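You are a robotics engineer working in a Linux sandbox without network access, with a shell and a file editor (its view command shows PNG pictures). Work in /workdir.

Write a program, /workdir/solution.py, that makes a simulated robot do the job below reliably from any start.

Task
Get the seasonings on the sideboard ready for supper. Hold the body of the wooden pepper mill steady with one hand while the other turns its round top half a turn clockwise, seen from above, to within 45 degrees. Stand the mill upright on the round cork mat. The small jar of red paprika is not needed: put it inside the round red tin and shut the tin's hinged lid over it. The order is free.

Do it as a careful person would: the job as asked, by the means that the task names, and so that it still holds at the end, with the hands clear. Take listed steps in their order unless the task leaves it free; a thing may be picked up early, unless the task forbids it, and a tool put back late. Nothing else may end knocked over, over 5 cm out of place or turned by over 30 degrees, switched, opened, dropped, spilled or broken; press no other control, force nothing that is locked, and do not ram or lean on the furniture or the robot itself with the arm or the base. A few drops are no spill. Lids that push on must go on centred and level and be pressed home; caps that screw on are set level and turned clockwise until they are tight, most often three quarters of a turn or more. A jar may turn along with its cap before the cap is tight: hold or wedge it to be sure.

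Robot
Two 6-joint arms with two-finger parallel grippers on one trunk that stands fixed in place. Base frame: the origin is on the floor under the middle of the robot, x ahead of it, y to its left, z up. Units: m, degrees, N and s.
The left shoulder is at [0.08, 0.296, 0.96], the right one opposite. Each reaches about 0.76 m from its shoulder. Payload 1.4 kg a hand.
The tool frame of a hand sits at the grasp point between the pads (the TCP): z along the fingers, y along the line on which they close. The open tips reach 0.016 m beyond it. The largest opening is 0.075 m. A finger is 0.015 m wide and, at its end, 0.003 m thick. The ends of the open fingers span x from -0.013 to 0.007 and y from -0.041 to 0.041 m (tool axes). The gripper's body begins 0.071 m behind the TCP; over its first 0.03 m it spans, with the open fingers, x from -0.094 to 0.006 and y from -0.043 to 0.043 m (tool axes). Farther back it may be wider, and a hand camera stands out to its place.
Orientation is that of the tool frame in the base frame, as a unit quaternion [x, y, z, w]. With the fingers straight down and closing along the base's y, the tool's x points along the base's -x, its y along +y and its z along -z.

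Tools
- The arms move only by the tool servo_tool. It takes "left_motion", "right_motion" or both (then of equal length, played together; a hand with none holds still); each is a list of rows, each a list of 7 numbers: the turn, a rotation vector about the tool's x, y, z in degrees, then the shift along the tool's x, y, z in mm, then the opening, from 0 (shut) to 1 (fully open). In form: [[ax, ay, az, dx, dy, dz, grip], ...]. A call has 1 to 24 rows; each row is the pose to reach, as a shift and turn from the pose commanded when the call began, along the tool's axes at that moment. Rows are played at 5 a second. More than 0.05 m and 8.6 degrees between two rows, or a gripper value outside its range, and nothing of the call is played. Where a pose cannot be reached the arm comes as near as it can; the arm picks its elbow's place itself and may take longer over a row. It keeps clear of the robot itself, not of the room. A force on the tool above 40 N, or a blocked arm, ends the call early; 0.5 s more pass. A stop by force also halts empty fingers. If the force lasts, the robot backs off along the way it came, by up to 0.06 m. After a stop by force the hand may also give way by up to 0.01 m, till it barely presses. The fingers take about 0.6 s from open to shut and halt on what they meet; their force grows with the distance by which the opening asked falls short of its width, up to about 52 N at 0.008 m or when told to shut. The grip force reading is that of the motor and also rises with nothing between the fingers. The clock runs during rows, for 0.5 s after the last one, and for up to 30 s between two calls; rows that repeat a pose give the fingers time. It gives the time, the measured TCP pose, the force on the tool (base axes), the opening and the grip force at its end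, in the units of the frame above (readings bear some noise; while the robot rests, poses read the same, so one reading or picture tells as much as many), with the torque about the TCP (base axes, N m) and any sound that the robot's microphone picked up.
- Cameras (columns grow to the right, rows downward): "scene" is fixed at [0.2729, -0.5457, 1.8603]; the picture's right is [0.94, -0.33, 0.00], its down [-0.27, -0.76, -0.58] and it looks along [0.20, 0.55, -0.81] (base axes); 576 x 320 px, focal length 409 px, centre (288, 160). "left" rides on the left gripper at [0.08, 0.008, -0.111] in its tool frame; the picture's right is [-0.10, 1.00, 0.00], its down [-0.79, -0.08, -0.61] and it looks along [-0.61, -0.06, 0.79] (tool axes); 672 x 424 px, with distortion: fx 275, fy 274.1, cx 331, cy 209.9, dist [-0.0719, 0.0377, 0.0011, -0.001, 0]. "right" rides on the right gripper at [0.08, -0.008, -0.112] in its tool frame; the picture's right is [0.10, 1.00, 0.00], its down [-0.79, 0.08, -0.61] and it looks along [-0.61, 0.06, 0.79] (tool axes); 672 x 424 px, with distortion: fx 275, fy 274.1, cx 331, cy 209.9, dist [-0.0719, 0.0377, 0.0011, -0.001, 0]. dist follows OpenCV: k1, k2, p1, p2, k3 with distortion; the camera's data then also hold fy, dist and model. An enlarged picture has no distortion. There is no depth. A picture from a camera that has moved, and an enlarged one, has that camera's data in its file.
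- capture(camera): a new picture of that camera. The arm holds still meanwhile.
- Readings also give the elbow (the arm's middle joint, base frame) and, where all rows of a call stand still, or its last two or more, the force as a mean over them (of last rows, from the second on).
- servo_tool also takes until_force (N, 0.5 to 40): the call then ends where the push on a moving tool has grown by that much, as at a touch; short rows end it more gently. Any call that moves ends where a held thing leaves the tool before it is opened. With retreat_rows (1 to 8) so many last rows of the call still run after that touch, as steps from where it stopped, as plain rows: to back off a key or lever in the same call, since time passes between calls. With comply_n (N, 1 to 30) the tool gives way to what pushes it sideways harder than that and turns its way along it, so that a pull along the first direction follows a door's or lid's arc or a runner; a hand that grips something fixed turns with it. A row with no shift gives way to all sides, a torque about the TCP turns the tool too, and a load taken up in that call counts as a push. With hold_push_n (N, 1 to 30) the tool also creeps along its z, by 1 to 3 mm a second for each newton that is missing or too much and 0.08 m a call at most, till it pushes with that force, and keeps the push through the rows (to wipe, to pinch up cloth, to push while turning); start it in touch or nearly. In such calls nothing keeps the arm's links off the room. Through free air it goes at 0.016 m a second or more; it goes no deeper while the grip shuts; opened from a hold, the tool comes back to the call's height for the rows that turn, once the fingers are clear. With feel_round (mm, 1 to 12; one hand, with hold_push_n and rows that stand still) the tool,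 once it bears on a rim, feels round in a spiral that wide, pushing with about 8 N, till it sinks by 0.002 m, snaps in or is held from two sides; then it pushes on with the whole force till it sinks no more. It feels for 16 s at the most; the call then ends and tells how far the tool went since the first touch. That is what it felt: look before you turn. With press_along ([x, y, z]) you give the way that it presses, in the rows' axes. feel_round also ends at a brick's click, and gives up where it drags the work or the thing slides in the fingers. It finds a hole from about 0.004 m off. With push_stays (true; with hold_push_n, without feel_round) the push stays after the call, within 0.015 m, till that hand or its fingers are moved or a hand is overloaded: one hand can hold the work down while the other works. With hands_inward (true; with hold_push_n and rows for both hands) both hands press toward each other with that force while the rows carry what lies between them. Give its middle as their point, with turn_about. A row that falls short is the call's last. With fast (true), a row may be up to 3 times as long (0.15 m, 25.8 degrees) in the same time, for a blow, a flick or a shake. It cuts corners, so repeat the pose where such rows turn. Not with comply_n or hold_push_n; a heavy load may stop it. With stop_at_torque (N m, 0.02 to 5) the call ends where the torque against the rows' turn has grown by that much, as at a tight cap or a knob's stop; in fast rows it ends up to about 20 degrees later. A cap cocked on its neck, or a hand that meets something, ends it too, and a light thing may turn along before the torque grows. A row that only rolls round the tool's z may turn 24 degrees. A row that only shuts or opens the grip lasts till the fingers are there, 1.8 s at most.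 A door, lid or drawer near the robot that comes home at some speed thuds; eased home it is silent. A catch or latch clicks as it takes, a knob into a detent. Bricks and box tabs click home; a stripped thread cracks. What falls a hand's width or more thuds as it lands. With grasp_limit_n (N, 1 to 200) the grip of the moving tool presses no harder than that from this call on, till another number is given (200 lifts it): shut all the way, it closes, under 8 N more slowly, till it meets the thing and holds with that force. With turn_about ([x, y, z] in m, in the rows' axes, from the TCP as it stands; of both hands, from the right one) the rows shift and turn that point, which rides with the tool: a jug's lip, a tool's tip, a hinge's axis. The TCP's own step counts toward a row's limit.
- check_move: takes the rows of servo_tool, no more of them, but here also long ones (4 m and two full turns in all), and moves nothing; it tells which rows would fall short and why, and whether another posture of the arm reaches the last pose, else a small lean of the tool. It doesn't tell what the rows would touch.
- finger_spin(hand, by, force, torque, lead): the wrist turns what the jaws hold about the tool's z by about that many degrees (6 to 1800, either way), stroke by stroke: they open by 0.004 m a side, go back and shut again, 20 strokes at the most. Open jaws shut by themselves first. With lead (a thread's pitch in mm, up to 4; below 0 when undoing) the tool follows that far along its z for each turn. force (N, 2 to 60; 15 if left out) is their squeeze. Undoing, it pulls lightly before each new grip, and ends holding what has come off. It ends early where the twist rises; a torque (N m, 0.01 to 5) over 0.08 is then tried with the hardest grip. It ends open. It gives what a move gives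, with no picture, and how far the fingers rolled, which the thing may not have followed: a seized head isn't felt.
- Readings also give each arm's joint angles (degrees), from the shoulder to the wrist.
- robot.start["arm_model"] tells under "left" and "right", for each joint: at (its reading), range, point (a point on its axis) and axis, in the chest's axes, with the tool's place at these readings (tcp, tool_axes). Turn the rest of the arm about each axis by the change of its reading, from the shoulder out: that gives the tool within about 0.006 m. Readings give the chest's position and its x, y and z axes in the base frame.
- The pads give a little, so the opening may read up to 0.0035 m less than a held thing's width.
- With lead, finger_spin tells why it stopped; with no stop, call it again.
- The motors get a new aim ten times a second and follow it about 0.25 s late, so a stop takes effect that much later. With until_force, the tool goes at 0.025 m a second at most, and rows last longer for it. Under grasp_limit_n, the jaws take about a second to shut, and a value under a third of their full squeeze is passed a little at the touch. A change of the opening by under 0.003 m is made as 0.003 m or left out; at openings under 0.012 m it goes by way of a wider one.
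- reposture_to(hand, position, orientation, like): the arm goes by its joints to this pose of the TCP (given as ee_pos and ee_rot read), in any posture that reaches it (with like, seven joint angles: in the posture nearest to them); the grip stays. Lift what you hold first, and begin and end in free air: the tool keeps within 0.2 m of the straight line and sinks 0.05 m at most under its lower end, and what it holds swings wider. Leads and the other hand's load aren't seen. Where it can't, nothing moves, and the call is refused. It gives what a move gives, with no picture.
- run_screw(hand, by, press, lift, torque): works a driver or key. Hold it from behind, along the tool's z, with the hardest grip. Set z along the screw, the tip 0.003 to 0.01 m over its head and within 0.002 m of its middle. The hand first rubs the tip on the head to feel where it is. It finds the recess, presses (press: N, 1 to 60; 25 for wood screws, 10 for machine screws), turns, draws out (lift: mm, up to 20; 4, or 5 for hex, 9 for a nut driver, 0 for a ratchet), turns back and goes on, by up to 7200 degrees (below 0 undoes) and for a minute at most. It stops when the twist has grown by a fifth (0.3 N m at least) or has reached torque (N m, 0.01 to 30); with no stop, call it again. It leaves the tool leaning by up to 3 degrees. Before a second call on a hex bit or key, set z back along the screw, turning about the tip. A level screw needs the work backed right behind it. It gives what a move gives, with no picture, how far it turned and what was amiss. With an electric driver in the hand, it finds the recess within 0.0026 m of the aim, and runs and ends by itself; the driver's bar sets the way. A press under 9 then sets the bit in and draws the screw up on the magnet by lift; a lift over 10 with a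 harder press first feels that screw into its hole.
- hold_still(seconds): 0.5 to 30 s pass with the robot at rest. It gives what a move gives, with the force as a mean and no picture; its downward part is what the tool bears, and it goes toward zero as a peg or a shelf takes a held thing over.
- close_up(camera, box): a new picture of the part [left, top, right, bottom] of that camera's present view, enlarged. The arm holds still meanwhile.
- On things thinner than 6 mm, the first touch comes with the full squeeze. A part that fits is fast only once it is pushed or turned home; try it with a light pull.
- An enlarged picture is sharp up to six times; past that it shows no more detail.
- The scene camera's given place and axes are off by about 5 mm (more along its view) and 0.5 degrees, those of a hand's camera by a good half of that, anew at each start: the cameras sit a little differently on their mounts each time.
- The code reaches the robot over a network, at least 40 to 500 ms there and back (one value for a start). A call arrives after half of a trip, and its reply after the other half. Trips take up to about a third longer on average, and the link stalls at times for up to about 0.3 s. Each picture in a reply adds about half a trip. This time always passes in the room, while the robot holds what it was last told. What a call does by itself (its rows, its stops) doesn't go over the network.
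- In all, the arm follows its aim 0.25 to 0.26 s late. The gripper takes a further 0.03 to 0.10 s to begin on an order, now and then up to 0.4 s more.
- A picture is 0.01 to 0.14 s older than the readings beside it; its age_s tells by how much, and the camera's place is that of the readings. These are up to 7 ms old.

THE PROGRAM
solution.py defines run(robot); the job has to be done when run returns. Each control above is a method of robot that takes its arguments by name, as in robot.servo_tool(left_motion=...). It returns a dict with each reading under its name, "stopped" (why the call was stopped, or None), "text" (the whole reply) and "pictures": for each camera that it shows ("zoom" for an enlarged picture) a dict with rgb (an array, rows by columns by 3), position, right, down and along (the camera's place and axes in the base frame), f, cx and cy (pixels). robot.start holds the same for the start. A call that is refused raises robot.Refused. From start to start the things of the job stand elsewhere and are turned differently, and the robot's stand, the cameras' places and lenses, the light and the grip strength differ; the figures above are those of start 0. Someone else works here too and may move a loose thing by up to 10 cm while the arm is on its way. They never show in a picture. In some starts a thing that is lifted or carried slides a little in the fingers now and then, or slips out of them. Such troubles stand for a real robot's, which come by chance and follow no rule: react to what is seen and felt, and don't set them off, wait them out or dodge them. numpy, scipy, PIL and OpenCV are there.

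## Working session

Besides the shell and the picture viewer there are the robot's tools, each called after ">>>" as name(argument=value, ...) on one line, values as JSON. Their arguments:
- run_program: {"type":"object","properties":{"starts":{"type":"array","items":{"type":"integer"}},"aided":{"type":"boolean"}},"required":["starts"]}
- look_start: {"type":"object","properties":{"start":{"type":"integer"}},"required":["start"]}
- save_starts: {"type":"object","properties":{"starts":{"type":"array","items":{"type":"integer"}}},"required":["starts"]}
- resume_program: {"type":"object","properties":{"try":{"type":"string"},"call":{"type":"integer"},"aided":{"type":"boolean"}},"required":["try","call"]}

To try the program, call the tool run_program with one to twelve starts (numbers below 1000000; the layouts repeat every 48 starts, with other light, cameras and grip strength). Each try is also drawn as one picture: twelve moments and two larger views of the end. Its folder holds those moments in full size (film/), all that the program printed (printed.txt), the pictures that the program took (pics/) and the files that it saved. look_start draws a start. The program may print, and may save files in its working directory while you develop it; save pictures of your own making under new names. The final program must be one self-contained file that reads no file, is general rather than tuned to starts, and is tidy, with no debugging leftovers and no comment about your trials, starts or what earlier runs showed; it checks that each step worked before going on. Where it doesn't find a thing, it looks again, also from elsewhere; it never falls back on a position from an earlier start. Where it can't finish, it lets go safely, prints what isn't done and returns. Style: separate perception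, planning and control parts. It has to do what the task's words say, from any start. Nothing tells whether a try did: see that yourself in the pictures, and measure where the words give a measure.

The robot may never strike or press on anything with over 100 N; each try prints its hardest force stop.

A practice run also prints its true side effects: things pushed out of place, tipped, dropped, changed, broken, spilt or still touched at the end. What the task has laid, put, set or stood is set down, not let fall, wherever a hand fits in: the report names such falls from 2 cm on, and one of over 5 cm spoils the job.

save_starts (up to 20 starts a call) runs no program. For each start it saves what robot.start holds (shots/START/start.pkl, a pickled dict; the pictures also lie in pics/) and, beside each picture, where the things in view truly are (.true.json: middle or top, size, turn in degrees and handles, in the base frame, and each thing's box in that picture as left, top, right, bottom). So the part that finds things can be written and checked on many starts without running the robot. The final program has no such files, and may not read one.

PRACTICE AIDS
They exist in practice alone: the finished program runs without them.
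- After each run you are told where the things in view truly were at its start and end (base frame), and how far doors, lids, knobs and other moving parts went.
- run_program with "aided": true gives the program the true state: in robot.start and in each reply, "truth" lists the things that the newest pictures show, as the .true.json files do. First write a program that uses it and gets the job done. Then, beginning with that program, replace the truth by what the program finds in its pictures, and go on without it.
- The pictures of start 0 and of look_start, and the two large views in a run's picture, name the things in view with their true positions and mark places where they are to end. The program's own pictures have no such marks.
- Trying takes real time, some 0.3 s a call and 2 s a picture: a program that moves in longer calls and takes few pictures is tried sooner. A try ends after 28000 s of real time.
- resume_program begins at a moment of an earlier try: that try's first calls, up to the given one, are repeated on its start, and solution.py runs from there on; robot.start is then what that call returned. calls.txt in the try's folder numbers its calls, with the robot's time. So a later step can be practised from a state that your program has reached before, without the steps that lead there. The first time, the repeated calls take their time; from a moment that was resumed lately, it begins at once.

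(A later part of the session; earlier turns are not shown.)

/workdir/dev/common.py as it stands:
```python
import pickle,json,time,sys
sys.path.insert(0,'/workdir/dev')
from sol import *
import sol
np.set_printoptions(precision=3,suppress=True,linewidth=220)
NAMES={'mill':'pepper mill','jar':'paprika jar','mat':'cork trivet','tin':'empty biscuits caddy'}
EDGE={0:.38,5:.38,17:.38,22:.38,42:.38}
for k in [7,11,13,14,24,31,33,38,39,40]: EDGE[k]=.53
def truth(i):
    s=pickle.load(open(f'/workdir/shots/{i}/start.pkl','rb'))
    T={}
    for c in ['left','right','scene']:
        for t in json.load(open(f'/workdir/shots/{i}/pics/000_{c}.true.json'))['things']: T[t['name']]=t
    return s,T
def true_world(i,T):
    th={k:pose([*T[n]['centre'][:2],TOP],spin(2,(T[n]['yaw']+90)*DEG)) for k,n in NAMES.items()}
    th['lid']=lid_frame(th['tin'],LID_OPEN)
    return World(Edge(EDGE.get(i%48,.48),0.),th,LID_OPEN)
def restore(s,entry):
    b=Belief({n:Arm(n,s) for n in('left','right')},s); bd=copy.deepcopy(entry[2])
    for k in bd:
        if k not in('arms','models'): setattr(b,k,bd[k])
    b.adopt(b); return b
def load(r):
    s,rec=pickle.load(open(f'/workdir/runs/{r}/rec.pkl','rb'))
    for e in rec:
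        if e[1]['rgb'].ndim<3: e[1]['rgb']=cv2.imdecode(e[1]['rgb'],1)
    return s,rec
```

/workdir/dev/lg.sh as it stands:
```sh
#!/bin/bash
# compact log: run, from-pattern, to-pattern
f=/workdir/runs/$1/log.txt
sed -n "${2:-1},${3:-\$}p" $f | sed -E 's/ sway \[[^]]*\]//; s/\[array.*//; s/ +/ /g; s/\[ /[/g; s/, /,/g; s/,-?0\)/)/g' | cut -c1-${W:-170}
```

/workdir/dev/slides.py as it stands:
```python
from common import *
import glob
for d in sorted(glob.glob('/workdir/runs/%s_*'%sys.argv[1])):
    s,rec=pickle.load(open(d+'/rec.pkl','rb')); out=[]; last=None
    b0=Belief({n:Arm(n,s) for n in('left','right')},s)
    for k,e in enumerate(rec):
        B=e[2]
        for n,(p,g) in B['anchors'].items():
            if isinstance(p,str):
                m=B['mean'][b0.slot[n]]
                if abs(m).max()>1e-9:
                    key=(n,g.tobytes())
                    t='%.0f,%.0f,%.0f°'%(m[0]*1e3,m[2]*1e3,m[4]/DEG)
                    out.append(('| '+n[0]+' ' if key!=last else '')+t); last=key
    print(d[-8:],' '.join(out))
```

```bash
cd /workdir && W=210 dev/lg.sh 021_start209 '/== turn_top/' ; echo; W=210 dev/lg.sh 021_start193 '/== turn_top/'
```

```text
== turn_top None turned 176 
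 see 28 left ['mill'] tin(502,-251) mat*(491,381) mill*(471,98) lid*1 | chi2 mill 0.88/0.9 lid 0.59/1.0 tin 0.71/0.2 mat 1.00/0.8
 plan_carry left margin 20.0 1.9s {'pick': [471,98,972,-26,30,0],'put': [491,381,986,-26,30,0]}
 plan_path right margin 6.2 0.0s {}
 t287 r 32 [279,-329,1078,33,40,0] lag [0.1 1. 2. ] [0.2 0.1 0.1] w75.1 F [-0.9 2.4 -3.2] 
 t288 l 2 [274,335,1081,-32,40,1] lag [-0.8 -3.1 -0.8] [-0.5 0.1 -0.3] w74.9 F [1. -0.2 1.4] 
 plan_path left margin 38.7 0.0s {}
 t292 l 17 [406,129,988,-27,30,0] lag [2.8 -0.3 -0.6] [-0. -0.1 0.3] w74.9 F [2.5 0.4 2.2] 
 see 29 left ['mill'] tin*(502,-251) mat(491,382) mill*(472,98) lid*1 | chi2 mill 0.96/1.0 tin 0.71/1.0 lid 0.97/0.5
 t295 l 3 [429,118,977,-26,31,0] lag [5.7 -2. 3.7] [-0.5 -0.4 -0.1] w74.9 F [-5.2 2. -2.1] 
 see 30 left ['mill'] tin*(502,-251) mat(491,382) mill*(472,98) lid*1 | chi5 mill 0.96/1.0 tin 0.73/1.0 lid 0.96/0.5
 t297 l 4 [468,101,970,-26,30,0] lag [4.2 -2.3 1.6] [-0.3 -0.4 -0.2] w74.9 F [-3.8 1.9 -0.1] 
 t298 l 1 [472,98,972,-27,30,0] lag [3.7 -2. 1.7] [-0.1 -0.4 -0.1] w74.9 F [-5.3 2.1 -0.5] 
 t300 l 2 [472,98,972,-26,30,0] lag [3.7 -2.1 1.5] [-0.2 -0.4 -0.1] w50.9 F [-3.3 1.4 -0.5] 
 t301 l 2 [461,104,974,-26,33,0] lag [5.9 -3.3 18.2] [-1.2 -2.3 0. ] w50.9 F [-0.5 0.1 -3.9] 
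 t302 l 1 [466,102,980,-26,31,0] lag [9.3 -5.1 18.3] [-1.5 -2.9 -0. ] w50.9 F [-0.6 0.7 -1.8] 
 see 31 left tin*(502,-251) mat(491,382) mill*(466,101,7) lid*1 | chi1 mill 0.68/0.7 tin 0.70/0.9 lid 0.99/0.5 tilt 1
 see 32 right ['mat'] tin*(502,-250) mat*(491,382) mill*(465,102,8) lid*1 | chi3 lid 0.51/0.9 tin 1.00/0.6 mill 0.78/0.4 mat 1.00/0.3 tilt 2
 plan_put left margin 20.0 0.6s {'put': [490,382,985,-26,29,0]}
 plan_path left margin 19.0 2.9s {}
 t310 l 15 [492,375,1006,-27,27,-1] lag [3.6 5.5 -0.8] [0.8 -0.6 0.3] w49.1 F [-6.4 -5.4 -2.1] 
 see 33 left tin*(502,-250) mat(491,382) mill*(495,370) lid1 | chi2 mill 0.14/0.6 tin 0.62/0.5 lid 0.02/0.3 mat 0.06/0.6 tilt 7
 see 34 right ['mat'] tin(502,-249) mat*(508,482) mill*(496,370,2) lid1 | chi1 lid 0.47/0.9 tin 0.99/0.6 mill 0.72/0.6 mat 0.02/0.9 tilt 7
 plan_put left margin 20.0 0.6s {'put': [510,481,1018,-27,34,2]}
 plan_path left margin 10.7 1.5s {}
 t323 l 15 [509,477,1032,-27,34,1] lag [5.6 1.1 4.5] [0. -1.8 -0.8] w49.0 F [2.6 2.6 1.9] 
 see 35 left tin(502,-249) mat*(506,486) mill*(505,478,26) lid1 | chi6 mill 0.75/0.7 lid 0.28/0.3 tin 0.76/0.2 mat 1.00/0.3 tilt 1
 plan_put left margin 20.0 0.5s {'put': [510,484,1020,-27,34,1]}
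 t328 l 2 [506,483,1020,-27,35,0] lag [4.2 1. 0.3] [0.3 -0.9 -0.1] w49.0 F [2.8 1.6 2.3] 
 t329 l 1 [507,483,1019,-27,34,1] lag [2.9 0.9 -2.1] [0.1 -0.5 -0.2] w49.0 F [1. 1.4 3.4] 
 t331 l 2 [507,482,1019,-27,34,1] lag [3. 1.5 -2.3] [0.2 -0.4 -0.1] w74.9 F [-0.4 -0.4 0.5] 
 t333 l 7 [448,516,1029,-27,34,0] lag [0.2 -0.2 6. ] [0.4 -0.7 -0.1] w74.9 F [-2.6 -4.5 -4.1] 
 see 36 left ['mill'] tin(502,-249) mat*(508,483) mill*(502,485,14) lid1 | chi6 mill 0.74/1.0 lid 0.46/0.6 tin 0.83/0.4 mat 1.00/0.6
== stand_mill None turned 176 
 plan_path left margin 30.9 2.0s {}
 t342 l 11 [276,334,1081,-33,40,0] lag [-3.3 -1.5 -1.8] [0.3 0.5 -0.2] w74.9 F [0.6 1.2 3. ] 
== clear_hands None turned 176 
 see 37 left tin*(503,-249) mat*(508,483) mill*(502,484,14) lid*1 | chi3 mill 0.70/0.9 lid 0.58/1.0 tin 0.88/0.7 mat 1.00/0.4
 see 38 right tin*(503,-249) mat*(508,483) mill*(502,484,14) lid*1 | chi1 lid 0.50/0.9 tin 0.99/0.6 mill 0.55/1.0 mat 1.00/0.9

== turn_top None turned 174 
 see 29 left ['mill'] tin(575,-267) mat*(589,512) mill*(542,201) lid*0 | chi4 mill 0.85/1.0 lid 0.57/0.6 mat 1.00/0.4
 plan_carry left margin 20.0 1.8s {'pick': [542,201,972,-12,30,0],'put': [589,512,986,-12,30,0]}
 plan_path right margin 2.0 0.0s {}
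 t272 r 28 [372,-330,1079,33,40,0] lag [0.5 0.3 0.6] [0. 0.1 0.3] w74.9 F [-0.5 2. -1.6] 
 t273 l 2 [372,330,1081,-33,40,0] lag [-1.2 -0.4 -0.4] [-0.1 -0.1 -0. ] w74.9 F [2.3 0.7 2. ] 
 plan_path left margin 38.7 0.0s {}
 t276 l 13 [474,217,989,-12,30,0] lag [0.9 -0.9 -2.8] [0.2 0. 0.3] w74.9 F [-2.4 2. 0. ] 
 see 30 left ['mill'] tin*(575,-267) mat(588,513) mill*(541,202) lid*0 | chi5 mill 0.94/1.0 tin 0.62/0.5 lid 0.96/0.3 mat 0.86/0.2
 t279 l 3 [496,212,979,-12,30,0] lag [3.7 -0.5 1.9] [0.2 -0.5 0.2] w74.9 F [-4.7 1.5 -0.4] 
 see 31 left ['mill'] tin*(575,-266) mat(588,513) mill*(541,202) lid0 | chi2 mill 0.96/1.0 tin 0.64/0.4 lid 0.96/0.2
 t281 l 4 [536,204,971,-12,30,0] lag [4.5 -0.7 1.7] [0.1 -0.5 0.2] w74.9 F [-7.6 1.7 -1.7] 
 t282 l 1 [541,203,972,-12,30,0] lag [3.5 -1.2 1.4] [0.2 -0.3 -0. ] w74.9 F [-2.5 0.2 0.5] 
 t284 l 2 [542,203,973,-12,30,0] lag [3.1 -0.9 0.9] [0. -0.4 0. ] w51.1 F [-3.1 0.1 -0.2] 
 t284 l 2 [531,205,974,-12,32,0] lag [4.8 -0.6 18.2] [-0.4 -2.3 0.1] w51.1 F [-1.2 0.3 -4.1] 
 t285 l 1 [535,204,980,-12,31,0] lag [7.9 -1. 18.8] [-0.7 -3.2 0.2] w51.1 F [2.8 0.3 -2.1] 
 see 32 left tin*(575,-266) mat(588,512) mill*(534,205,7) lid0 | chi1 mill 0.72/0.6 tin 0.77/0.3 lid 0.90/0.2 tilt 2
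 see 33 right ['mat'] tin(575,-267) mat*(588,513) mill*(535,205,8) lid0 | chi0 lid 0.46/0.9 tin 0.86/0.6 mill 0.80/0.4 mat 1.00/0.4 tilt 1
 plan_put left margin 20.0 0.6s {'put': [588,512,986,-12,30,0]}
 plan_path left margin 19.2 2.9s {}
 t297 l 16 [591,506,1014,-13,28,0] lag [0.1 6.6 -7.9] [0.2 0.5 0.7] w50.7 F [-8.2 -7.6 -0.7] 
 see 34 left tin(575,-267) mat*(588,539) mill(594,506,42) lid0 | chi1 mill 0.14/0.7 mat 0.14/0.5 tilt 2
 plan_put left margin 20.0 0.6s {'put': [588,538,986,-12,30,0]}
 plan_path left margin 22.0 1.2s {}
 t303 l 2 [594,532,1014,-12,28,0] lag [-2.6 5.9 -8.1] [0.3 0.8 0.5] w50.7 F [-9. -9. -2.4] 
 see 35 left tin(575,-267) mat*(588,538) mill(596,531,42) lid0 | chi12 mill 0.27/0.8 mat 0.94/0.4 tilt 2
 plan_put left margin 20.0 0.6s {'put': [587,538,986,-12,30,0]}
 plan_path left margin 22.0 1.3s {}
 t307 l 2 [595,532,1014,-13,28,0] lag [-3.4 4.7 -8.1] [-0.2 1. 0.9] w50.7 F [-5.7 -5.2 -1.7] 
 see 36 left tin(575,-267) mat*(588,538) mill(597,533,42) lid0 | chi8 mill 0.30/0.8 mat 0.96/0.4 tilt 3
 plan_put left margin 20.0 0.6s {'put': [588,537,986,-12,30,0]}
 plan_path left margin 22.0 1.3s {}
 t312 l 2 [595,533,1014,-12,28,0] lag [-3.2 3.7 -8.5] [-0. 1.1 0.7] w50.7 F [4. 1. 3.4] 
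 see 37 left tin(575,-267) mat*(588,538) mill*(590,531,15) lid0 | chi7 mill 0.30/0.8 mat 0.96/0.4 tilt 4
 plan_put left margin 20.0 0.6s {'put': [594,536,1013,-12,29,4]}
 t315 l 3 [591,534,1013,-13,30,3] lag [2.6 2.1 -0.4] [0.8 -0.9 0.1] w50.7 F [0.9 1.3 1.2] 
 t316 l 1 [593,535,1013,-12,29,4] lag [0.2 0.6 -3. ] [0.2 -0.1 0.1] w50.7 F [3.8 3. 2.5] 
 t317 l 2 [593,536,1013,-12,29,4] lag [0.8 -0. -3.1] [0.3 -0.1 -0. ] w74.9 F [1.5 1.2 1.9] 
 t319 l 7 [529,551,1024,-11,30,4] lag [-4. -1. 3.9] [-0.1 -0.3 -0.5] w74.9 F [4.7 3.9 0.8] 
 see 38 left ['mill'] tin(575,-267) mat*(589,537) mill*(587,538,14) lid0 | chi1 mill 0.75/1.0 mat 0.96/0.6
== stand_mill None turned 174 
 plan_path left margin 29.5 1.9s {}
 t327 l 12 [375,331,1078,-34,40,-1] lag [-2.9 -1.6 2. ] [0.5 -0.4 -0. ] w74.9 F [0.2 -0.4 -1.5] 
== clear_hands None turned 174 
 see 39 left tin*(575,-267) mat*(589,535) mill(587,537,14) lid*0 | chi4 lid 0.60/1.0 tin 0.88/0.7 mat 0.99/0.3
 see 40 right tin(575,-267) mat*(589,535) mill*(587,537,14) lid0 | chi0 lid 0.45/0.9 tin 0.83/0.6 mill 0.55/1.0 mat 0.98/0.9
```

```bash
cd /workdir && python -c "
import cv2,numpy as np
a=[cv2.imread('runs/021_start193/see%03d.jpg'%k) for k in (32,34,37,38,39,40)]
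cv2.imwrite('dev/m.png',np.vstack([np.hstack(a[0:2]),np.hstack(a[2:4]),np.hstack(a[4:6])]))"
```

```text
(no output)
```

View /workdir/dev/m.png

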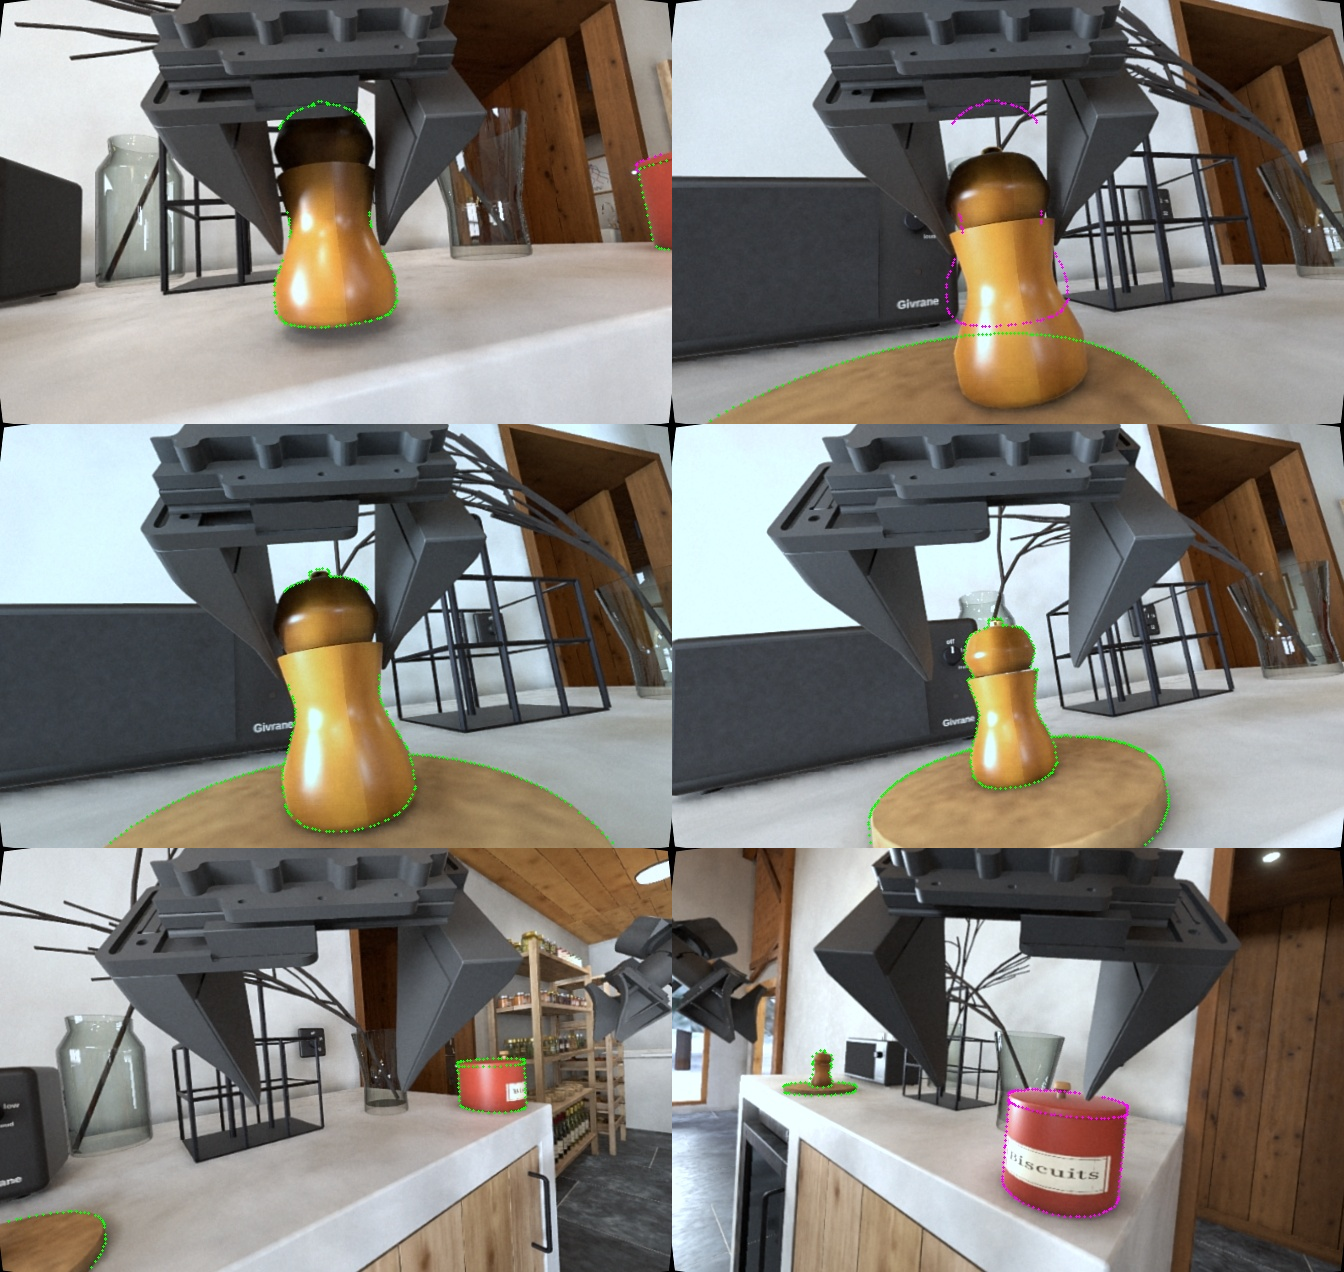

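```bash
cd /workdir/dev && export OMP_NUM_THREADS=1 OPENBLAS_NUM_THREADS=1; for r in 019 020 021; do python slides.py $r | cut -c1-200; done; cat ../runs/021_start209/calls.txt | tail -30 | cut -c1-200
```

```text
start101 | j -2,1,0° -2,-1,-0° | m -0,0,1° | m -0,0,0° 0,-0,1°
start103 | j -0,-1,0° | j -0,-0,1° -1,-1,1° | m 4,0,0° 5,1,-1°
start107 | j -1,-0,0° -1,-0,0° | j -1,-0,-1° 0,-0,-1°
start108 | j -1,0,1° | j -1,-0,-1° -1,-0,-1° | m 0,0,0° | m 1,0,-1°
start115 | j -1,-0,1° | j -0,-0,1° -0,0,-0° | m -0,0,1° | m -0,1,1° 0,-1,1°
start129 | j -2,-0,-1° -1,-0,0°
_start98 | j -1,-0,1° | j -3,1,1° | m 0,0,1°
_start99 | j -1,-1,2° -1,-1,0° -1,-1,1° -0,-1,1° -0,-1,1° | m -1,-0,1° | m 0,0,0° 0,-0,0° -0,-0,0° -0,0,0°
start147 | j -0,-1,0° -0,-0,1° | m 1,-1,-1° | m -2,6,4° -1,1,4°
start150 | j -1,-0,1° -0,-0,1° -1,-0,1° 0,0,-1° | m 0,-0,1°
start151 | j -0,-1,0° -0,-0,-0° | m -0,-0,0° 1,1,1°
start152 | j -1,-1,2° -1,-0,0° | m -1,1,2° | m 0,0,1°
start153 | j -2,0,2° -2,-0,1° | m 0,-0,1° | m -0,1,1°
start154 | j -1,1,1° -2,1,-1° | m -0,1,1° | m 0,0,1°
start155 | j -0,-0,-1° -0,-0,-1° | m -2,1,1° | m -0,0,1° 0,-1,1° -0,-0,1° -0,-0,1° | j -0,-0,-0° -1,0,0°
start157 | j -1,-0,-0° -1,-1,-1° | m 9,2,-0° | m 11,-1,-1° 13,-0,-0°
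start160 | j 0,-0,-1° -1,0,-0° | m 0,-1,1° | m -0,-0,0° 1,-1,1°
start164 | j -1,-0,-1° -1,-0,-1° 2,-1,-1° | m -1,1,2° | m 1,-0,1° 1,-1,1°
start175 | j -2,0,-0° -2,0,1° -2,1,0° -2,1,0° | m -3,2,0° | m -1,1,1° -1,-0,0°
start177 | j -2,-0,0° -2,-1,0° -0,-1,2° | m -0,-1,-2° | m 0,1,1°
start193 | j -1,0,1° -1,-0,-0° -1,-0,1° 0,-0,-0° 0,-0,-0° | m 1,-1,1° | m -0,0,1° -1,0,-0° -1,0,-0° -1,0,-0° -1,0,-0°
start204 | j -0,0,1° | j -0,-1,-1° -1,-1,-1° | m 1,0,1° | m 1,1,2°
start209 | j 1,-1,0° 1,-2,-0° | m 1,1,2° | m -0,1,0° -1,1,1° 30,16,-4° 28,16,-4°
start214 | j -0,-0,1° -0,-0,1° | m 0,0,1° -0,-1,1°
start216 | j -0,-1,1° -1,-0,0° | m -1,0,1° | m -0,0,1°
start218 | m -0,1,1° -0,1,1° | j -1,0,1° -1,-0,-0° -1,0,1° -1,0,1° -1,0,1°
start220 | j -0,-1,1° -0,-1,0° -0,-1,1° | m -0,0,1° | m -1,4,4° -0,1,-0°
start227 | j 4,4,-1° | m -0,-0,1°
start229 | j -1,-0,0° -0,-0,0° | m -0,3,4°
start230 | j -2,-0,0° -2,-1,0° | m -0,-0,1°
start232 | j -1,-1,-1° | m -1,0,0° | m 0,0,1° 0,1,1°
start235 | j -1,1,0° -0,1,1° | m -1,-0,1° | m -0,0,0°
137 292.1 s servo_tool
138 293.3 s hold_still
139 293.5 s capture
140 295.2 s servo_tool
141 295.4 s capture
142 297.2 s servo_tool
143 298.1 s servo_tool
144 299.5 s servo_tool
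145 300.6 s servo_tool
146 301.5 s servo_tool
147 301.6 s capture
148 302.3 s capture
149 309.9 s servo_tool
150 311.1 s hold_still
151 311.2 s capture
152 313.6 s capture
153 322.9 s servo_tool
154 324.1 s hold_still
155 325.2 s hold_still
156 325.4 s capture
157 328.0 s servo_tool
158 328.9 s servo_tool
159 330.6 s servo_tool
160 332.8 s servo_tool
161 333.9 s hold_still
162 334.1 s capture
163 341.8 s servo_tool
164 342.9 s hold_still
165 343.1 s capture
166 343.8 s capture
```

```bash
cd /workdir && W=210 dev/lg.sh 021_start235 '1' '/== stow_jar/' | tail -32; echo; W=210 dev/lg.sh 021_start218 '1' '/== shut_lid/' | grep -n '' | sed -n '20,140p' | cut -c1-190
```

```text
 edge 482 0.0
== survey None turned 0 
 see 5 left ['jar'] mat*(580,349) mill*(652,124) jar*(563,-188) tin*(597,-306) lid*105 | chi0 mill 0.94/1.0 jar 0.49/1.0 lid 0.73/0.5 tin 0.92/0.7 mat 0.96/0.9
 plan_carry right margin 10.8 3.1s {'pick': [563,-188,990,-48,21,0],'put': [627,-318,1002,-22,31,0]}
 t39 r 2 [373,-333,1081,34,39,0] lag [-0.3 1.5 1.6] [0. -0.4 0.4] w70.9 F [-2.2 1.7 -1.8] 
 plan_path right margin 45.4 0.0s {}
 t47 r 33 [516,-137,1005,-48,22,0] lag [0.1 2. -0.9] [-0.7 -0.3 -0. ] w70.9 F [-4.3 -7.8 -2.3] 
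 see 6 right ['jar'] mat(579,349) mill(651,125) jar*(562,-187) tin*(597,-305) lid*105 | chi2 jar 0.72/1.0 lid 0.78/0.7 tin 0.95/0.6
 t50 r 3 [534,-154,992,-49,22,-1] lag [0.2 -1.7 7.3] [0.3 -1. -0.2] w70.9 F [1. 2.6 0.9] 
 see 7 right ['jar'] mat(579,349) mill(651,125) jar*(562,-187) tin*(596,-306) lid*105 | chi4 jar 0.68/1.0 lid 0.86/0.5 tin 0.96/0.5
 t52 r 4 [562,-187,987,-48,21,0] lag [-0.1 -0.4 3.6] [0.4 -0.2 -0. ] w70.9 F [6.3 6.7 0.8] 
 t53 r 1 [560,-188,987,-49,21,-1] lag [1.6 0.6 6.7] [0.9 -0.8 -0.1] w70.9 F [-1. -0.4 -1.7] 
 t53 r 1 [561,-188,990,-48,21,0] lag [2. 1. 6.4] [1.1 -0.9 -0.1] w70.9 F [0.1 1.8 -1. ] 
 t55 r 2 [561,-188,990,-49,21,0] lag [1.9 1.1 6.3] [1.1 -1. 0.1] w40.9 F [-0.6 -0.6 -0.4] 
 t56 r 2 [557,-187,1006,-49,21,-1] lag [0.1 3. 4.1] [0.1 -0.8 -0. ] w40.9 F [-1.5 -3.9 -1.4] 
 t57 r 1 [559,-186,1000,-49,21,0] lag [0.2 2.2 3.3] [-0.1 -0.9 0. ] w40.9 F [2.5 2.6 0.4] 
 see 8 right mat(579,349) mill(651,125) jar*(560,-186,11) tin*(596,-306) lid105 | chi1 jar 0.69/0.7 tin 0.96/0.5 tilt 1
 plan_put right margin 10.4 1.3s {'put': [625,-317,1001,-22,31,0]}
 plan_path right margin 10.5 2.7s {}
 t71 r 34 [618,-331,1109,-22,33,0] lag [2.4 -0.8 4.1] [0.1 -0.8 -0.3] w40.9 F [-13.3 -1. -8.3] 
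 see 9 right mat(579,349) mill(651,124) jar*(606,-325,121) tin(596,-306) lid*105 | chi1 lid 0.94/0.4 jar 0.51/0.7 tin 0.99/0.2 tilt 13
 see 10 left ['tin'] mat*(579,349) mill*(651,124) jar(606,-325,121) tin*(596,-306) lid*105 | chi0 mill 0.93/1.0 lid 0.69/0.5 tin 0.95/0.8 mat 0.93/0.9 tilt 13
 plan_put right margin 10.4 1.4s {'put': [626,-318,1001,-22,30,0]}
 t78 r 11 [627,-320,999,-21,30,0] lag [-1.4 1.9 2.8] [-0.3 -0.3 -0.1] w40.9 F [8.4 2.2 1.7] 
 t78 r 1 [628,-320,998,-21,30,0] lag [-2.6 1.9 0.3] [-0.4 0.2 -0. ] w40.9 F [9.7 -0.7 3.3] 
 t80 r 2 [628,-319,998,-21,30,0] lag [-2.3 1.7 0.6] [-0.3 0.1 0.1] w57.9 F [3.7 -1. 0.1] 
 t82 r 10 [619,-328,1114,-22,30,0] lag [1.2 -0.9 -3.6] [-0.1 0.5 -0.1] w57.9 F [-7.4 -0.4 -5.5] 
 see 11 right mat(579,349) mill(651,124) tin*(596,-306) lid*105 | chi1 lid 0.90/0.4 tin 1.00/0.3
 wood 3
 see 12 scene mat(577,348) mill(650,124) tin*(596,-306) lid*105 | chi2 lid 0.61/1.0 tin 0.98/0.7 sway 
 wood 148
== stow_jar Trouble('the jar does not show in the tin') turned 0 

20: edge 484 0.0
21:== survey None turned 0 
22: see 5 left ['jar'] tin*(648,-307) mat*(553,330) mill*(581,138) jar*(514,32) lid*105 | chi0 mill 0.94/1.0 jar 0.90/1.0 lid 0.87/1.0 tin 0.98/0.6 mat 1.00/0.8
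23: plan_carry right margin -1.1 11.5s {'pick': [512,30,995,35,27,0],'put': [650,-305,1006,47,31,0]}
24: plan_carry right margin -1.2 11.6s {'pick': [542,-21,992,28,30,0],'put': [656,-298,1001,48,30,0]}
25: plan_carry right margin -1.1 11.7s {'pick': [543,-70,992,24,30,0],'put': [656,-299,1001,47,31,0]}
26: plan_carry right margin -2.6 11.6s {'pick': [541,-121,993,22,30,0],'put': [649,-307,1003,46,32,0]}
27: plan_carry right margin -1.2 11.4s {'pick': [582,9,994,29,24,0],'put': [658,-294,1003,53,25,0]}
28:== stow_jar Trouble('there is too little room to carry the jar') turned 0 
29:== clear_hands None turned 0 
30: see 6 left ['mill'] tin*(647,-307) mat*(553,330) mill*(581,138) jar*(514,32) lid*105 | chi1 mill 0.90/1.0 jar 0.90/1.0 lid 0.88/1.0 tin 0.98/0.6 mat 1.00/0.8
31: plan_turning left margin -9.0 8.8s {'foot': [581.0,138.0,930.0],'angles': [0.0,0.0,36.0,28.0]}
32: plan_turning right margin 10.9 2.2s {'foot': [581.0,138.0,930.0],'angles': [10.0,0.0,-43.0,47.0]}
33: plan_path right margin 15.3 2.2s {}
34: t84 r 36 [505,125,958,11,0,0] lag [1.9 -0.6 -4.5] [-0.1 0.3 -0.3] w75.1 F [-5.8 -6.7 2.9] 
35: see 7 right ['mill'] tin(647,-307) mat(553,330) mill(581,138) jar(514,32) lid105 | chi3 jar 0.55/0.2 mill 0.90/0.2 mat 1.00/0.0
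36: see 8 left ['mill'] tin(647,-307) mat*(553,330) mill*(581,138) jar(515,32) lid*105 | chi1 mill 0.92/0.9 lid 0.85/1.0 tin 0.95/0.2 mat 0.99/0.8
37: t89 r 3 [533,129,957,10,0,0] lag [1.7 0.2 -5.2] [-0.1 0.4 0. ] w75.1 F [-5. -5.9 1.1] 
38: see 9 right ['mill'] tin(647,-307) mat(553,330) mill(581,138) jar(515,32) lid105 | chi0 
39: see 10 left ['mill'] tin(647,-307) mat*(553,330) mill*(581,138) jar(515,32) lid*105 | chi0 mill 0.92/0.7 lid 0.95/0.5 tin 0.99/0.2 mat 0.99/0.8
40: t93 r 4 [574,137,955,10,0,0] lag [1.8 0.1 -6. ] [-0.1 0.4 0.2] w75.1 F [-6.1 -5.2 0.5] 
41: t94 r 1 [575,138,947,10,0,0] lag [2.1 -0.6 -3.9] [0.1 0.4 0.2] w75.1 F [-4.9 -3.7 1.4] 
42: t96 r 2 [576,138,948,10,0,0] lag [1.4 -0.5 -4.5] [-0.1 0.4 0.2] w50.8 F [-4. -3. 0.1] 
43: t97 l 2 [379,327,1080,-34,40,0] lag [-0.5 0.2 0.3] [-0.3 0.2 0. ] w65.9 F [-1.9 -0.8 -2.1] 
44: plan_path left margin 22.1 2.8s {}
45: t103 l 15 [537,160,1066,-28,47,0] lag [3. -1. -3.6] [0.4 0.1 -0.3] w65.9 F [-0.5 0.9 0. ] 
46: see 11 left ['mill'] tin*(648,-307) mat(553,330) mill*(580,140) jar(515,32) lid*105 | chi2 mill 0.95/0.4 jar 0.87/0.1 lid 0.91/1.0 tin 0.92/0.6
47: t107 l 2 [551,155,1045,-28,47,-1] lag [3.2 -1.7 -0.7] [0.1 -0.6 -0.3] w65.9 F [-5.1 1.7 -2. ] 
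48: see 12 left ['mill'] tin*(648,-307) mat(553,330) mill*(580,140) jar(515,32) lid*105 | chi1 mill 0.95/0.3 lid 0.90/0.8 tin 0.92/0.7 mat 1.00/0.1
49: t109 l 3 [571,144,1019,-28,48,0] lag [4.3 -1.8 -0.3] [-0.1 -0.6 0.1] w65.9 F [-6.2 2.4 -2.9] 
50: t110 l 1 [576,142,1021,-28,47,0] lag [3.6 -1.6 -2.5] [0.1 -0.1 0.4] w65.9 F [-6. 2.4 -2.4] 
51: t111 l 1 [577,142,1019,-28,47,0] lag [2.2 -1.3 -2.9] [0.1 0.1 0.3] w65.9 F [-3.5 1.6 -1.4] 
52: t112 l 2 [577,140,1019,-28,47,0] lag [2.5 0.7 -3.2] [0.3 0.1 0.4] w48.6 F [-3.8 1.4 -0.1] 
53: t114 l 7 [579,142,1019,-58,47,0] lag [2.5 1. -3.2] [0.4 -0. -0.4] w48.6 F [-4.4 0.6 0.1] 
54: t116 l 2 [579,142,1019,-57,47,0] lag [1.7 1. -3. ] [0.3 0. -0.5] w65.6 F [-8.1 0.6 -3.1] 
55: t118 l 7 [580,141,1009,-28,48,0] lag [-0.7 -0.3 7. ] [-0.3 -1. 0.5] w65.6 F [6.1 -1.3 2.4] 
56: t118 l 1 [577,142,1019,-28,47,0] lag [-2.1 -0.6 5.8] [-0.4 -0.6 0.3] w65.6 F [7.8 -2.3 2.4] 
57: t120 l 2 [576,141,1018,-28,47,0] lag [-1.1 1.2 6.1] [-0.2 -0.9 0.1] w48.9 F [3.8 -0.6 0.6] 
58: t122 l 7 [577,144,1019,-57,47,0] lag [0.6 -0.3 5.5] [-0.5 -0.7 -0.6] w48.9 F [-7.3 -0.1 0. ] 
59: t124 l 2 [577,144,1019,-57,47,1] lag [-0.3 -0. 5.2] [-0.4 -0.4 -0.5] w65.9 F [4.9 -0.3 1.9] 
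60: t126 l 7 [576,142,1018,-28,47,0] lag [-0.5 0. 6.8] [-0.3 -1.3 0.2] w65.9 F [11.9 -1.7 3.9] 
61: t128 l 2 [575,142,1017,-28,47,0] lag [-0. -0.1 7.1] [-0.2 -0.9 0.2] w48.6 F [6.4 -1.4 1.8] 
62: t130 l 7 [576,145,1018,-57,47,1] lag [0.7 -1. 6.5] [-0.7 -0.7 -0.7] w48.6 F [3.9 -0.8 -0.6] 
63: t131 l 2 [576,144,1018,-57,47,1] lag [0.9 -0.6 6.6] [-0.7 -0.7 -0.7] w65.6 F [1.3 -0.7 0.2] 
64: t133 l 7 [576,142,1017,-28,47,0] lag [-1. -0.3 7.1] [-0.4 -1.1 0.3] w65.6 F [7.3 -1.1 2.2] 
65: t135 l 2 [576,142,1017,-28,47,0] lag [-0.7 -0.3 7.3] [-0.4 -1.1 0.2] w48.9 F [2.2 -0.8 0.2] 
66: t137 l 7 [576,144,1017,-57,47,0] lag [1.1 -0.1 7.5] [-0.7 -0.8 -0.5] w48.9 F [-15. 1.5 -3.2] 
67: t138 l 2 [577,144,1020,-57,47,1] lag [0.4 -0.1 4.1] [-0.5 -0.3 -0.4] w65.9 F [-1.1 -0.4 -1.4] 
68: t140 l 7 [576,142,1018,-28,47,0] lag [-0.8 -0.4 6.4] [-0.4 -1. 0. ] w65.9 F [10.6 -3.3 4.5] 
69: t142 l 2 [576,142,1017,-28,47,0] lag [-0.4 0. 7.2] [-0.2 -1. 0.2] w48.9 F [3.4 -0.1 -0.2] 
70: t144 l 7 [576,144,1017,-57,47,1] lag [1.1 -0.8 7. ] [-0.7 -0.7 -0.7] w48.9 F [-15.5 0.9 -1.6] 
71: t145 l 2 [576,144,1019,-57,47,1] lag [1. -0.1 4.9] [-0.5 -0.5 -0.3] w65.9 F [-5.3 0.2 -4.4] 
72: t147 l 7 [576,142,1017,-28,47,0] lag [-1. -0.3 6.9] [-0.4 -1.1 0.2] w65.9 F [10.7 -2.1 3.6] 
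73: t149 l 2 [576,142,1017,-28,47,0] lag [-0.7 0.2 7.4] [-0.1 -1.1 -0.1] w48.6 F [8.1 -2.2 2.9] 
74: t151 l 7 [576,144,1017,-57,47,1] lag [1.2 -0.6 7.6] [-0.9 -0.7 -0.2] w48.6 F [-14.6 1.3 -2. ] 
75: t153 l 2 [576,144,1017,-57,47,1] lag [1.4 -0.1 7.2] [-0.9 -0.7 -0.3] w65.6 F [-5.2 0.7 -3.9] 
76: t155 l 7 [576,142,1018,-28,47,0] lag [-0.7 -0.4 6.6] [-0.3 -0.9 0.4] w65.6 F [11.5 -1.6 4.2] 
77: t156 l 5 [544,156,1064,-27,46,0] lag [-3.6 2.8 4. ] [-0.1 0.1 0. ] w65.6 F [8.4 -2.6 3. ] 
78: plan_path left margin 22.4 3.1s {}
79: t163 l 12 [377,331,1080,-33,40,0] lag [-3.4 -0.7 -0.2] [-0.3 -0.1 -0.4] w65.6 F [3.1 0.2 1.9] 
80: t164 r 2 [576,140,948,11,0,0] lag [1.5 -3.2 -4.9] [-0.6 0.4 -0.3] w74.8 F [0.2 -1. 1.5] 
81: t166 r 6 [512,124,944,10,1,0] lag [-3.3 1. 4.9] [-0. -0.2 0.2] w74.8 F [6.4 6.7 -2.9] 
82:== turn_top None turned 176 
83: see 13 left ['mill'] tin*(647,-307) mat*(553,329) mill*(582,141) jar(515,32) lid*105 | chi4 mill 0.78/0.9 lid 0.85/0.9 tin 0.93/0.5 mat 0.98/0.8
84: plan_carry left margin 20.0 2.1s {'pick': [582,141,972,-17,30,0],'put': [553,329,986,-17,30,0]}
85: plan_path right margin 5.0 2.2s {}
86: t179 r 29 [373,-329,1078,33,40,0] lag [1. -1. 1.9] [0.2 -0.2 0.6] w74.8 F [-2. 2.8 -4.6] 
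87: t181 l 2 [376,330,1080,-33,40,0] lag [-2.4 -0.6 0.6] [-0.2 -0.2 -0.2] w74.5 F [2.2 0.1 1.7] 
88: plan_path left margin 38.6 0.0s {}
89: t184 l 13 [510,164,984,-17,31,0] lag [4.4 -1.1 2.6] [-0.3 -0.4 0.2] w74.5 F [-2.5 1.9 0.8] 
90: see 14 left ['mill'] tin*(647,-306) mat*(553,329) mill*(581,143) jar*(514,31) lid*105 | chi5 mill 0.93/1.0 jar 0.71/1.0 lid 0.96/0.5 tin 0.88/0.6 mat 0.98/0.4
91: t187 l 3 [537,156,979,-17,30,0] lag [3.8 -0.4 1.9] [-0.4 -0.3 0.3] w74.5 F [-4.6 1.8 -0.9] 
92: see 15 left ['mill'] tin(647,-306) mat*(552,329) mill*(581,143) jar*(514,31) lid*105 | chi3 mill 0.95/1.0 jar 0.58/1.0 lid 0.95/0.4 tin 0.94/0.2 mat 0.98/0.3
93: t190 l 4 [579,144,973,-17,30,0] lag [1.9 -0.1 -0.9] [-0.2 0.4 0.1] w74.5 F [-5.7 2.6 -1. ] 
94: t191 l 1 [581,143,973,-17,30,0] lag [1.3 0.5 -1.7] [-0. 0.6 0.1] w74.5 F [-8.9 1.2 -2.1] 
95: t193 l 2 [581,143,973,-17,30,0] lag [1.2 0.8 -2.1] [-0.1 0.5 -0. ] w51.0 F [-5.2 1.7 -0.4] 
96: t194 l 2 [573,145,975,-17,32,0] lag [2.2 -0.2 18.3] [-0.6 -2.1 0.1] w51.0 F [-4. 1.5 -3.5] 
97: t195 l 1 [574,144,977,-17,32,0] lag [6.1 -1.2 23.3] [-1. -3.8 0.2] w51.0 F [-0.4 0.2 -4.2] 
98: t196 l 1 [578,144,981,-17,31,0] lag [6. -1.9 24.1] [-1.1 -4.1 -0. ] w51.0 F [-0.5 0.7 -4.4] 
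99: see 16 left tin(647,-307) mat(552,329) mill*(577,146,7) jar*(514,31) lid105 | chi2 mill 0.70/0.6 jar 0.72/0.5 mat 0.98/0.2 tilt 2
100: see 17 right ['mat'] tin*(648,-307) mat*(552,329) mill(577,146,7) jar*(514,31) lid*105 | chi1 lid 0.84/0.8 tin 1.00/0.8 jar 0.71/1.0 mat 0.96/0.4 tilt 2
101: plan_put left margin 20.0 0.7s {'put': [552,328,987,-17,29,0]}
102: plan_path left margin 17.8 2.5s {}
103: t205 l 10 [551,327,1004,-17,29,-1] lag [4.4 0.9 6.5] [0. -2.2 -0.6] w50.8 F [1.7 -0.8 1.6] 
104: see 18 left tin*(648,-307) mat*(551,329) mill(550,325,30) jar(514,31) lid105 | chi4 mill 0.50/0.6 tin 0.81/0.4 mat 0.99/0.5 tilt 1
105: plan_put left margin 20.0 0.7s {'put': [552,329,988,-17,29,0]}
106: t209 l 2 [548,327,987,-18,30,-1] lag [3.1 1.9 0.9] [0.3 -1.1 0. ] w50.8 F [1.5 0. 1.4] 
107: t210 l 1 [550,327,986,-17,30,-1] lag [1.8 1.8 -1.8] [0.2 -0.6 -0.1] w50.8 F [-0.2 -1.5 2.3] 
108: t212 l 2 [551,327,987,-17,29,0] lag [0.9 1.7 -2.3] [0.1 -0.2 -0. ] w74.8 F [1.5 -0.1 2.4] 
109: t214 l 7 [489,350,1003,-17,29,0] lag [-4.4 0.5 -0.1] [-0.3 -0. -0.1] w74.8 F [6.3 0.6 1.3] 
110: see 19 left ['mill'] tin*(648,-307) mat*(552,329) mill*(548,328,14) jar*(514,31) lid105 | chi1 mill 0.78/1.0 jar 0.67/0.6 tin 0.89/0.5 mat 0.99/0.9
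111:== stand_mill None turned 176 
112: see 20 left ['jar'] tin*(648,-307) mat*(552,329) mill*(548,328,14) jar*(514,31) lid105 | chi0 mill 0.77/1.0 jar 0.68/0.6 tin 0.87/0.5 mat 0.99/0.8
113: plan_carry right margin -1.7 11.4s {'pick': [514,30,992,45,28,0],'put': [657,-296,1002,51,27,0]}
114: plan_carry right margin -0.5 11.0s {'pick': [542,-1,995,38,26,0],'put': [657,-296,1004,50,27,0]}
115: plan_carry right margin 0.6 11.5s {'pick': [544,-50,997,26,29,0],'put': [658,-298,1006,47,29,0]}
116: plan_carry right margin -3.6 11.8s {'pick': [543,-101,992,40,32,0],'put': [648,-308,1001,45,33,0]}
117: plan_carry right margin -0.2 11.6s {'pick': [541,48,996,33,32,0],'put': [660,-302,1005,43,31,0]}
118:== stow_jar Trouble('there is too little room to carry the jar') turned 176 
119: plan_path left margin 29.7 0.0s {}
120: t249 l 12 [375,330,1075,-33,41,0] lag [-1.2 0.6 5.1] [-0.1 -0.5 -0.3] w74.8 F [1.2 -0.9 -2.3] 
121:== clear_hands None turned 176 
122: see 21 left ['jar'] tin*(648,-307) mat*(552,329) mill*(547,328,14) jar*(514,31) lid*105 | chi0 mill 0.67/0.9 jar 0.89/1.0 lid 0.87/1.0 tin 0.95/0.7 mat 1.00/0.8
123: plan_carry right margin 4.1 11.5s {'pick': [512,29,997,40,23,0],'put': [655,-304,1019,48,26,0]}
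124: plan_carry right margin 0.7 11.4s {'pick': [544,0,990,34,33,0],'put': [651,-312,1012,43,32,0]}
125: plan_carry right margin 2.4 11.6s {'pick': [544,-50,993,11,29,0],'put': [653,-309,1014,45,30,0]}
126: plan_carry right margin 3.7 11.7s {'pick': [543,-101,994,22,27,0],'put': [655,-303,1015,48,27,0]}
127: plan_carry right margin 0.4 11.2s {'pick': [544,50,990,34,32,0],'put': [653,-313,1011,42,32,0]}
128: plan_path right margin 49.4 0.0s {}
129: t284 r 14 [455,-20,1010,40,24,0] lag [3.4 3.7 1.9] [0.5 -0.5 0.1] w74.8 F [-5.7 -5.4 -1.5] 
130: see 22 right ['jar'] tin(648,-307) mat*(552,329) mill*(547,328,14) jar*(514,31) lid105 | chi3 jar 0.79/1.0 mill 0.58/1.0 mat 0.95/0.9
131: t287 r 3 [478,-1,1004,40,24,0] lag [2.4 3.2 1.7] [0.5 -0.7 -0.4] w74.8 F [-2.3 -2.3 -0.3] 
132: see 23 right ['jar'] tin(648,-307) mat*(552,329) mill(547,328,14) jar*(514,31) lid105 | chi1 jar 0.77/1.0 mill 0.51/1.0 mat 0.95/0.9
133: t291 r 4 [511,26,997,40,23,0] lag [1.8 3.6 -0.3] [0.2 -0.4 -0.1] w74.8 F [-5.1 -4.5 -1.4] 
134: t292 r 1 [512,29,997,40,23,0] lag [2. 3.2 -0.3] [0.3 -0.5 -0.3] w74.8 F [-2.8 -2.5 0.3] 
135: t293 r 2 [512,29,999,40,23,0] lag [1.1 2.8 -1.7] [-0.1 -0.2 0.1] w41.0 F [-3.2 -3.1 0.2] 
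136: t294 r 2 [506,24,1000,40,25,0] lag [2.7 1.9 18. ] [1.4 -1.9 -0.1] w41.0 F [1.7 -0.1 -2.8] 
137: t295 r 1 [509,25,1006,40,24,0] lag [3.2 4.1 18.8] [1.7 -2.4 0. ] w41.0 F [4.4 2.4 -0.7] 
138: see 24 right tin(648,-308) mat*(553,329) mill*(547,328,14) jar*(510,27,7) lid105 | chi3 jar 0.82/0.7 mill 0.54/1.0 mat 0.94/0.9 tilt 2
139: see 25 left ['tin'] tin(648,-308) mat*(552,329) mill*(547,328,14) jar*(510,27,7) lid105 | chi1 mill 0.69/0.9 jar 0.92/0.6 tin 0.98/0.2 mat 1.00/0.7 tilt 1
140: see 26 right ['tin'] tin(648,-308) mat*(552,329) mill*(547,328,14) jar*(510,27,7) lid105 | chi0 jar 0.80/0.7 mill 0.55/1.0 mat 0.94/0.9 tilt 2
```

```bash
cd /workdir && W=200 dev/lg.sh 021_start218 '/see 28/' '/== stow_jar None/' | cut -c1-190 | head -60; ls runs/021_start218/film; python -c "
import cv2,numpy as np
a=[cv2.resize(cv2.imread('runs/021_start235/see%03d.jpg'%k),(672,424)) for k in (9,11,12,13)]
cv2.imwrite('dev/m.png',np.vstack([np.hstack(a[0:2]),np.hstack(a[2:4])]))"
```

```text
 see 28 right tin(648,-308) mat(552,329) mill(547,328,14) jar*(656,-307,129) lid105 | chi3 lid 0.26/0.5 jar 0.76/0.7 mat 1.00/0.2 tilt 11
 see 29 left ['tin'] tin*(648,-308) mat*(552,329) mill*(547,328,14) jar*(657,-305,131) lid*105 | chi1 mill 0.70/0.9 lid 0.84/0.8 jar 0.95/0.5 tin 0.96/0.8 mat 0.99/0.7 tilt 12
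 plan_put right margin 4.3 1.2s {'put': [654,-303,1019,49,26,0]}
 t337 r 10 [651,-305,1008,50,27,3] lag [3.5 2.1 10.7] [-0.5 -2.6 0.5] w41.0 F [-5.5 0.9 -1.9] 
 t338 r 2 [660,-307,1023,48,25,-1] lag [-5.9 3.8 -4. ] [0.3 1.7 0.3] w57.8 F [5.1 -0.6 1.1] 
 t340 r 9 [645,-319,1119,48,12,-1] lag [-2. -1.3 -2.6] [0.6 1.2 -0.1] w58.1 F [2.6 0.2 0.5] 
 see 30 right tin(648,-308) mat(552,329) mill(547,328,14) lid105 | chi0 lid 0.03/0.7 tin 0.03/0.4 mat 0.10/0.3
 wood 0
 see 31 scene tin(648,-308) mat(552,329) mill(547,328,14) lid105 | chi0 lid -0.01/0.5 tin 0.50/0.1 sway 
 wood 0
== stow_jar Trouble('the jar does not show in the tin') turned 176 
 plan_path right margin 9.9 1.9s {}
 t352 r 26 [377,-333,1082,33,39,0] lag [-3.2 2.4 -2. ] [-0.2 0.7 0.2] w58.1 F [1.6 -1.8 3. ] 
== clear_hands None turned 176 
 see 32 right tin*(646,-306) mat*(552,329) mill(547,328,14) lid*105 | chi16 lid 0.67/0.8 tin 0.66/0.8 mill 0.50/1.0 mat 0.97/0.9
 wood 0
 see 33 scene tin*(636,-307) mat(552,329) mill(547,328,14) lid*105 | chi32 lid 0.32/1.0 tin 0.58/0.9 sway 
 wood 486
== stow_jar None turned 176 
00_0s.png
01_19s.png
02_30s.png
03_87s.png
04_109s.png
05_130s.png
06_144s.png
07_178s.png
08_209s.png
09_299s.png
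10_350s.png
11_396s.png
```

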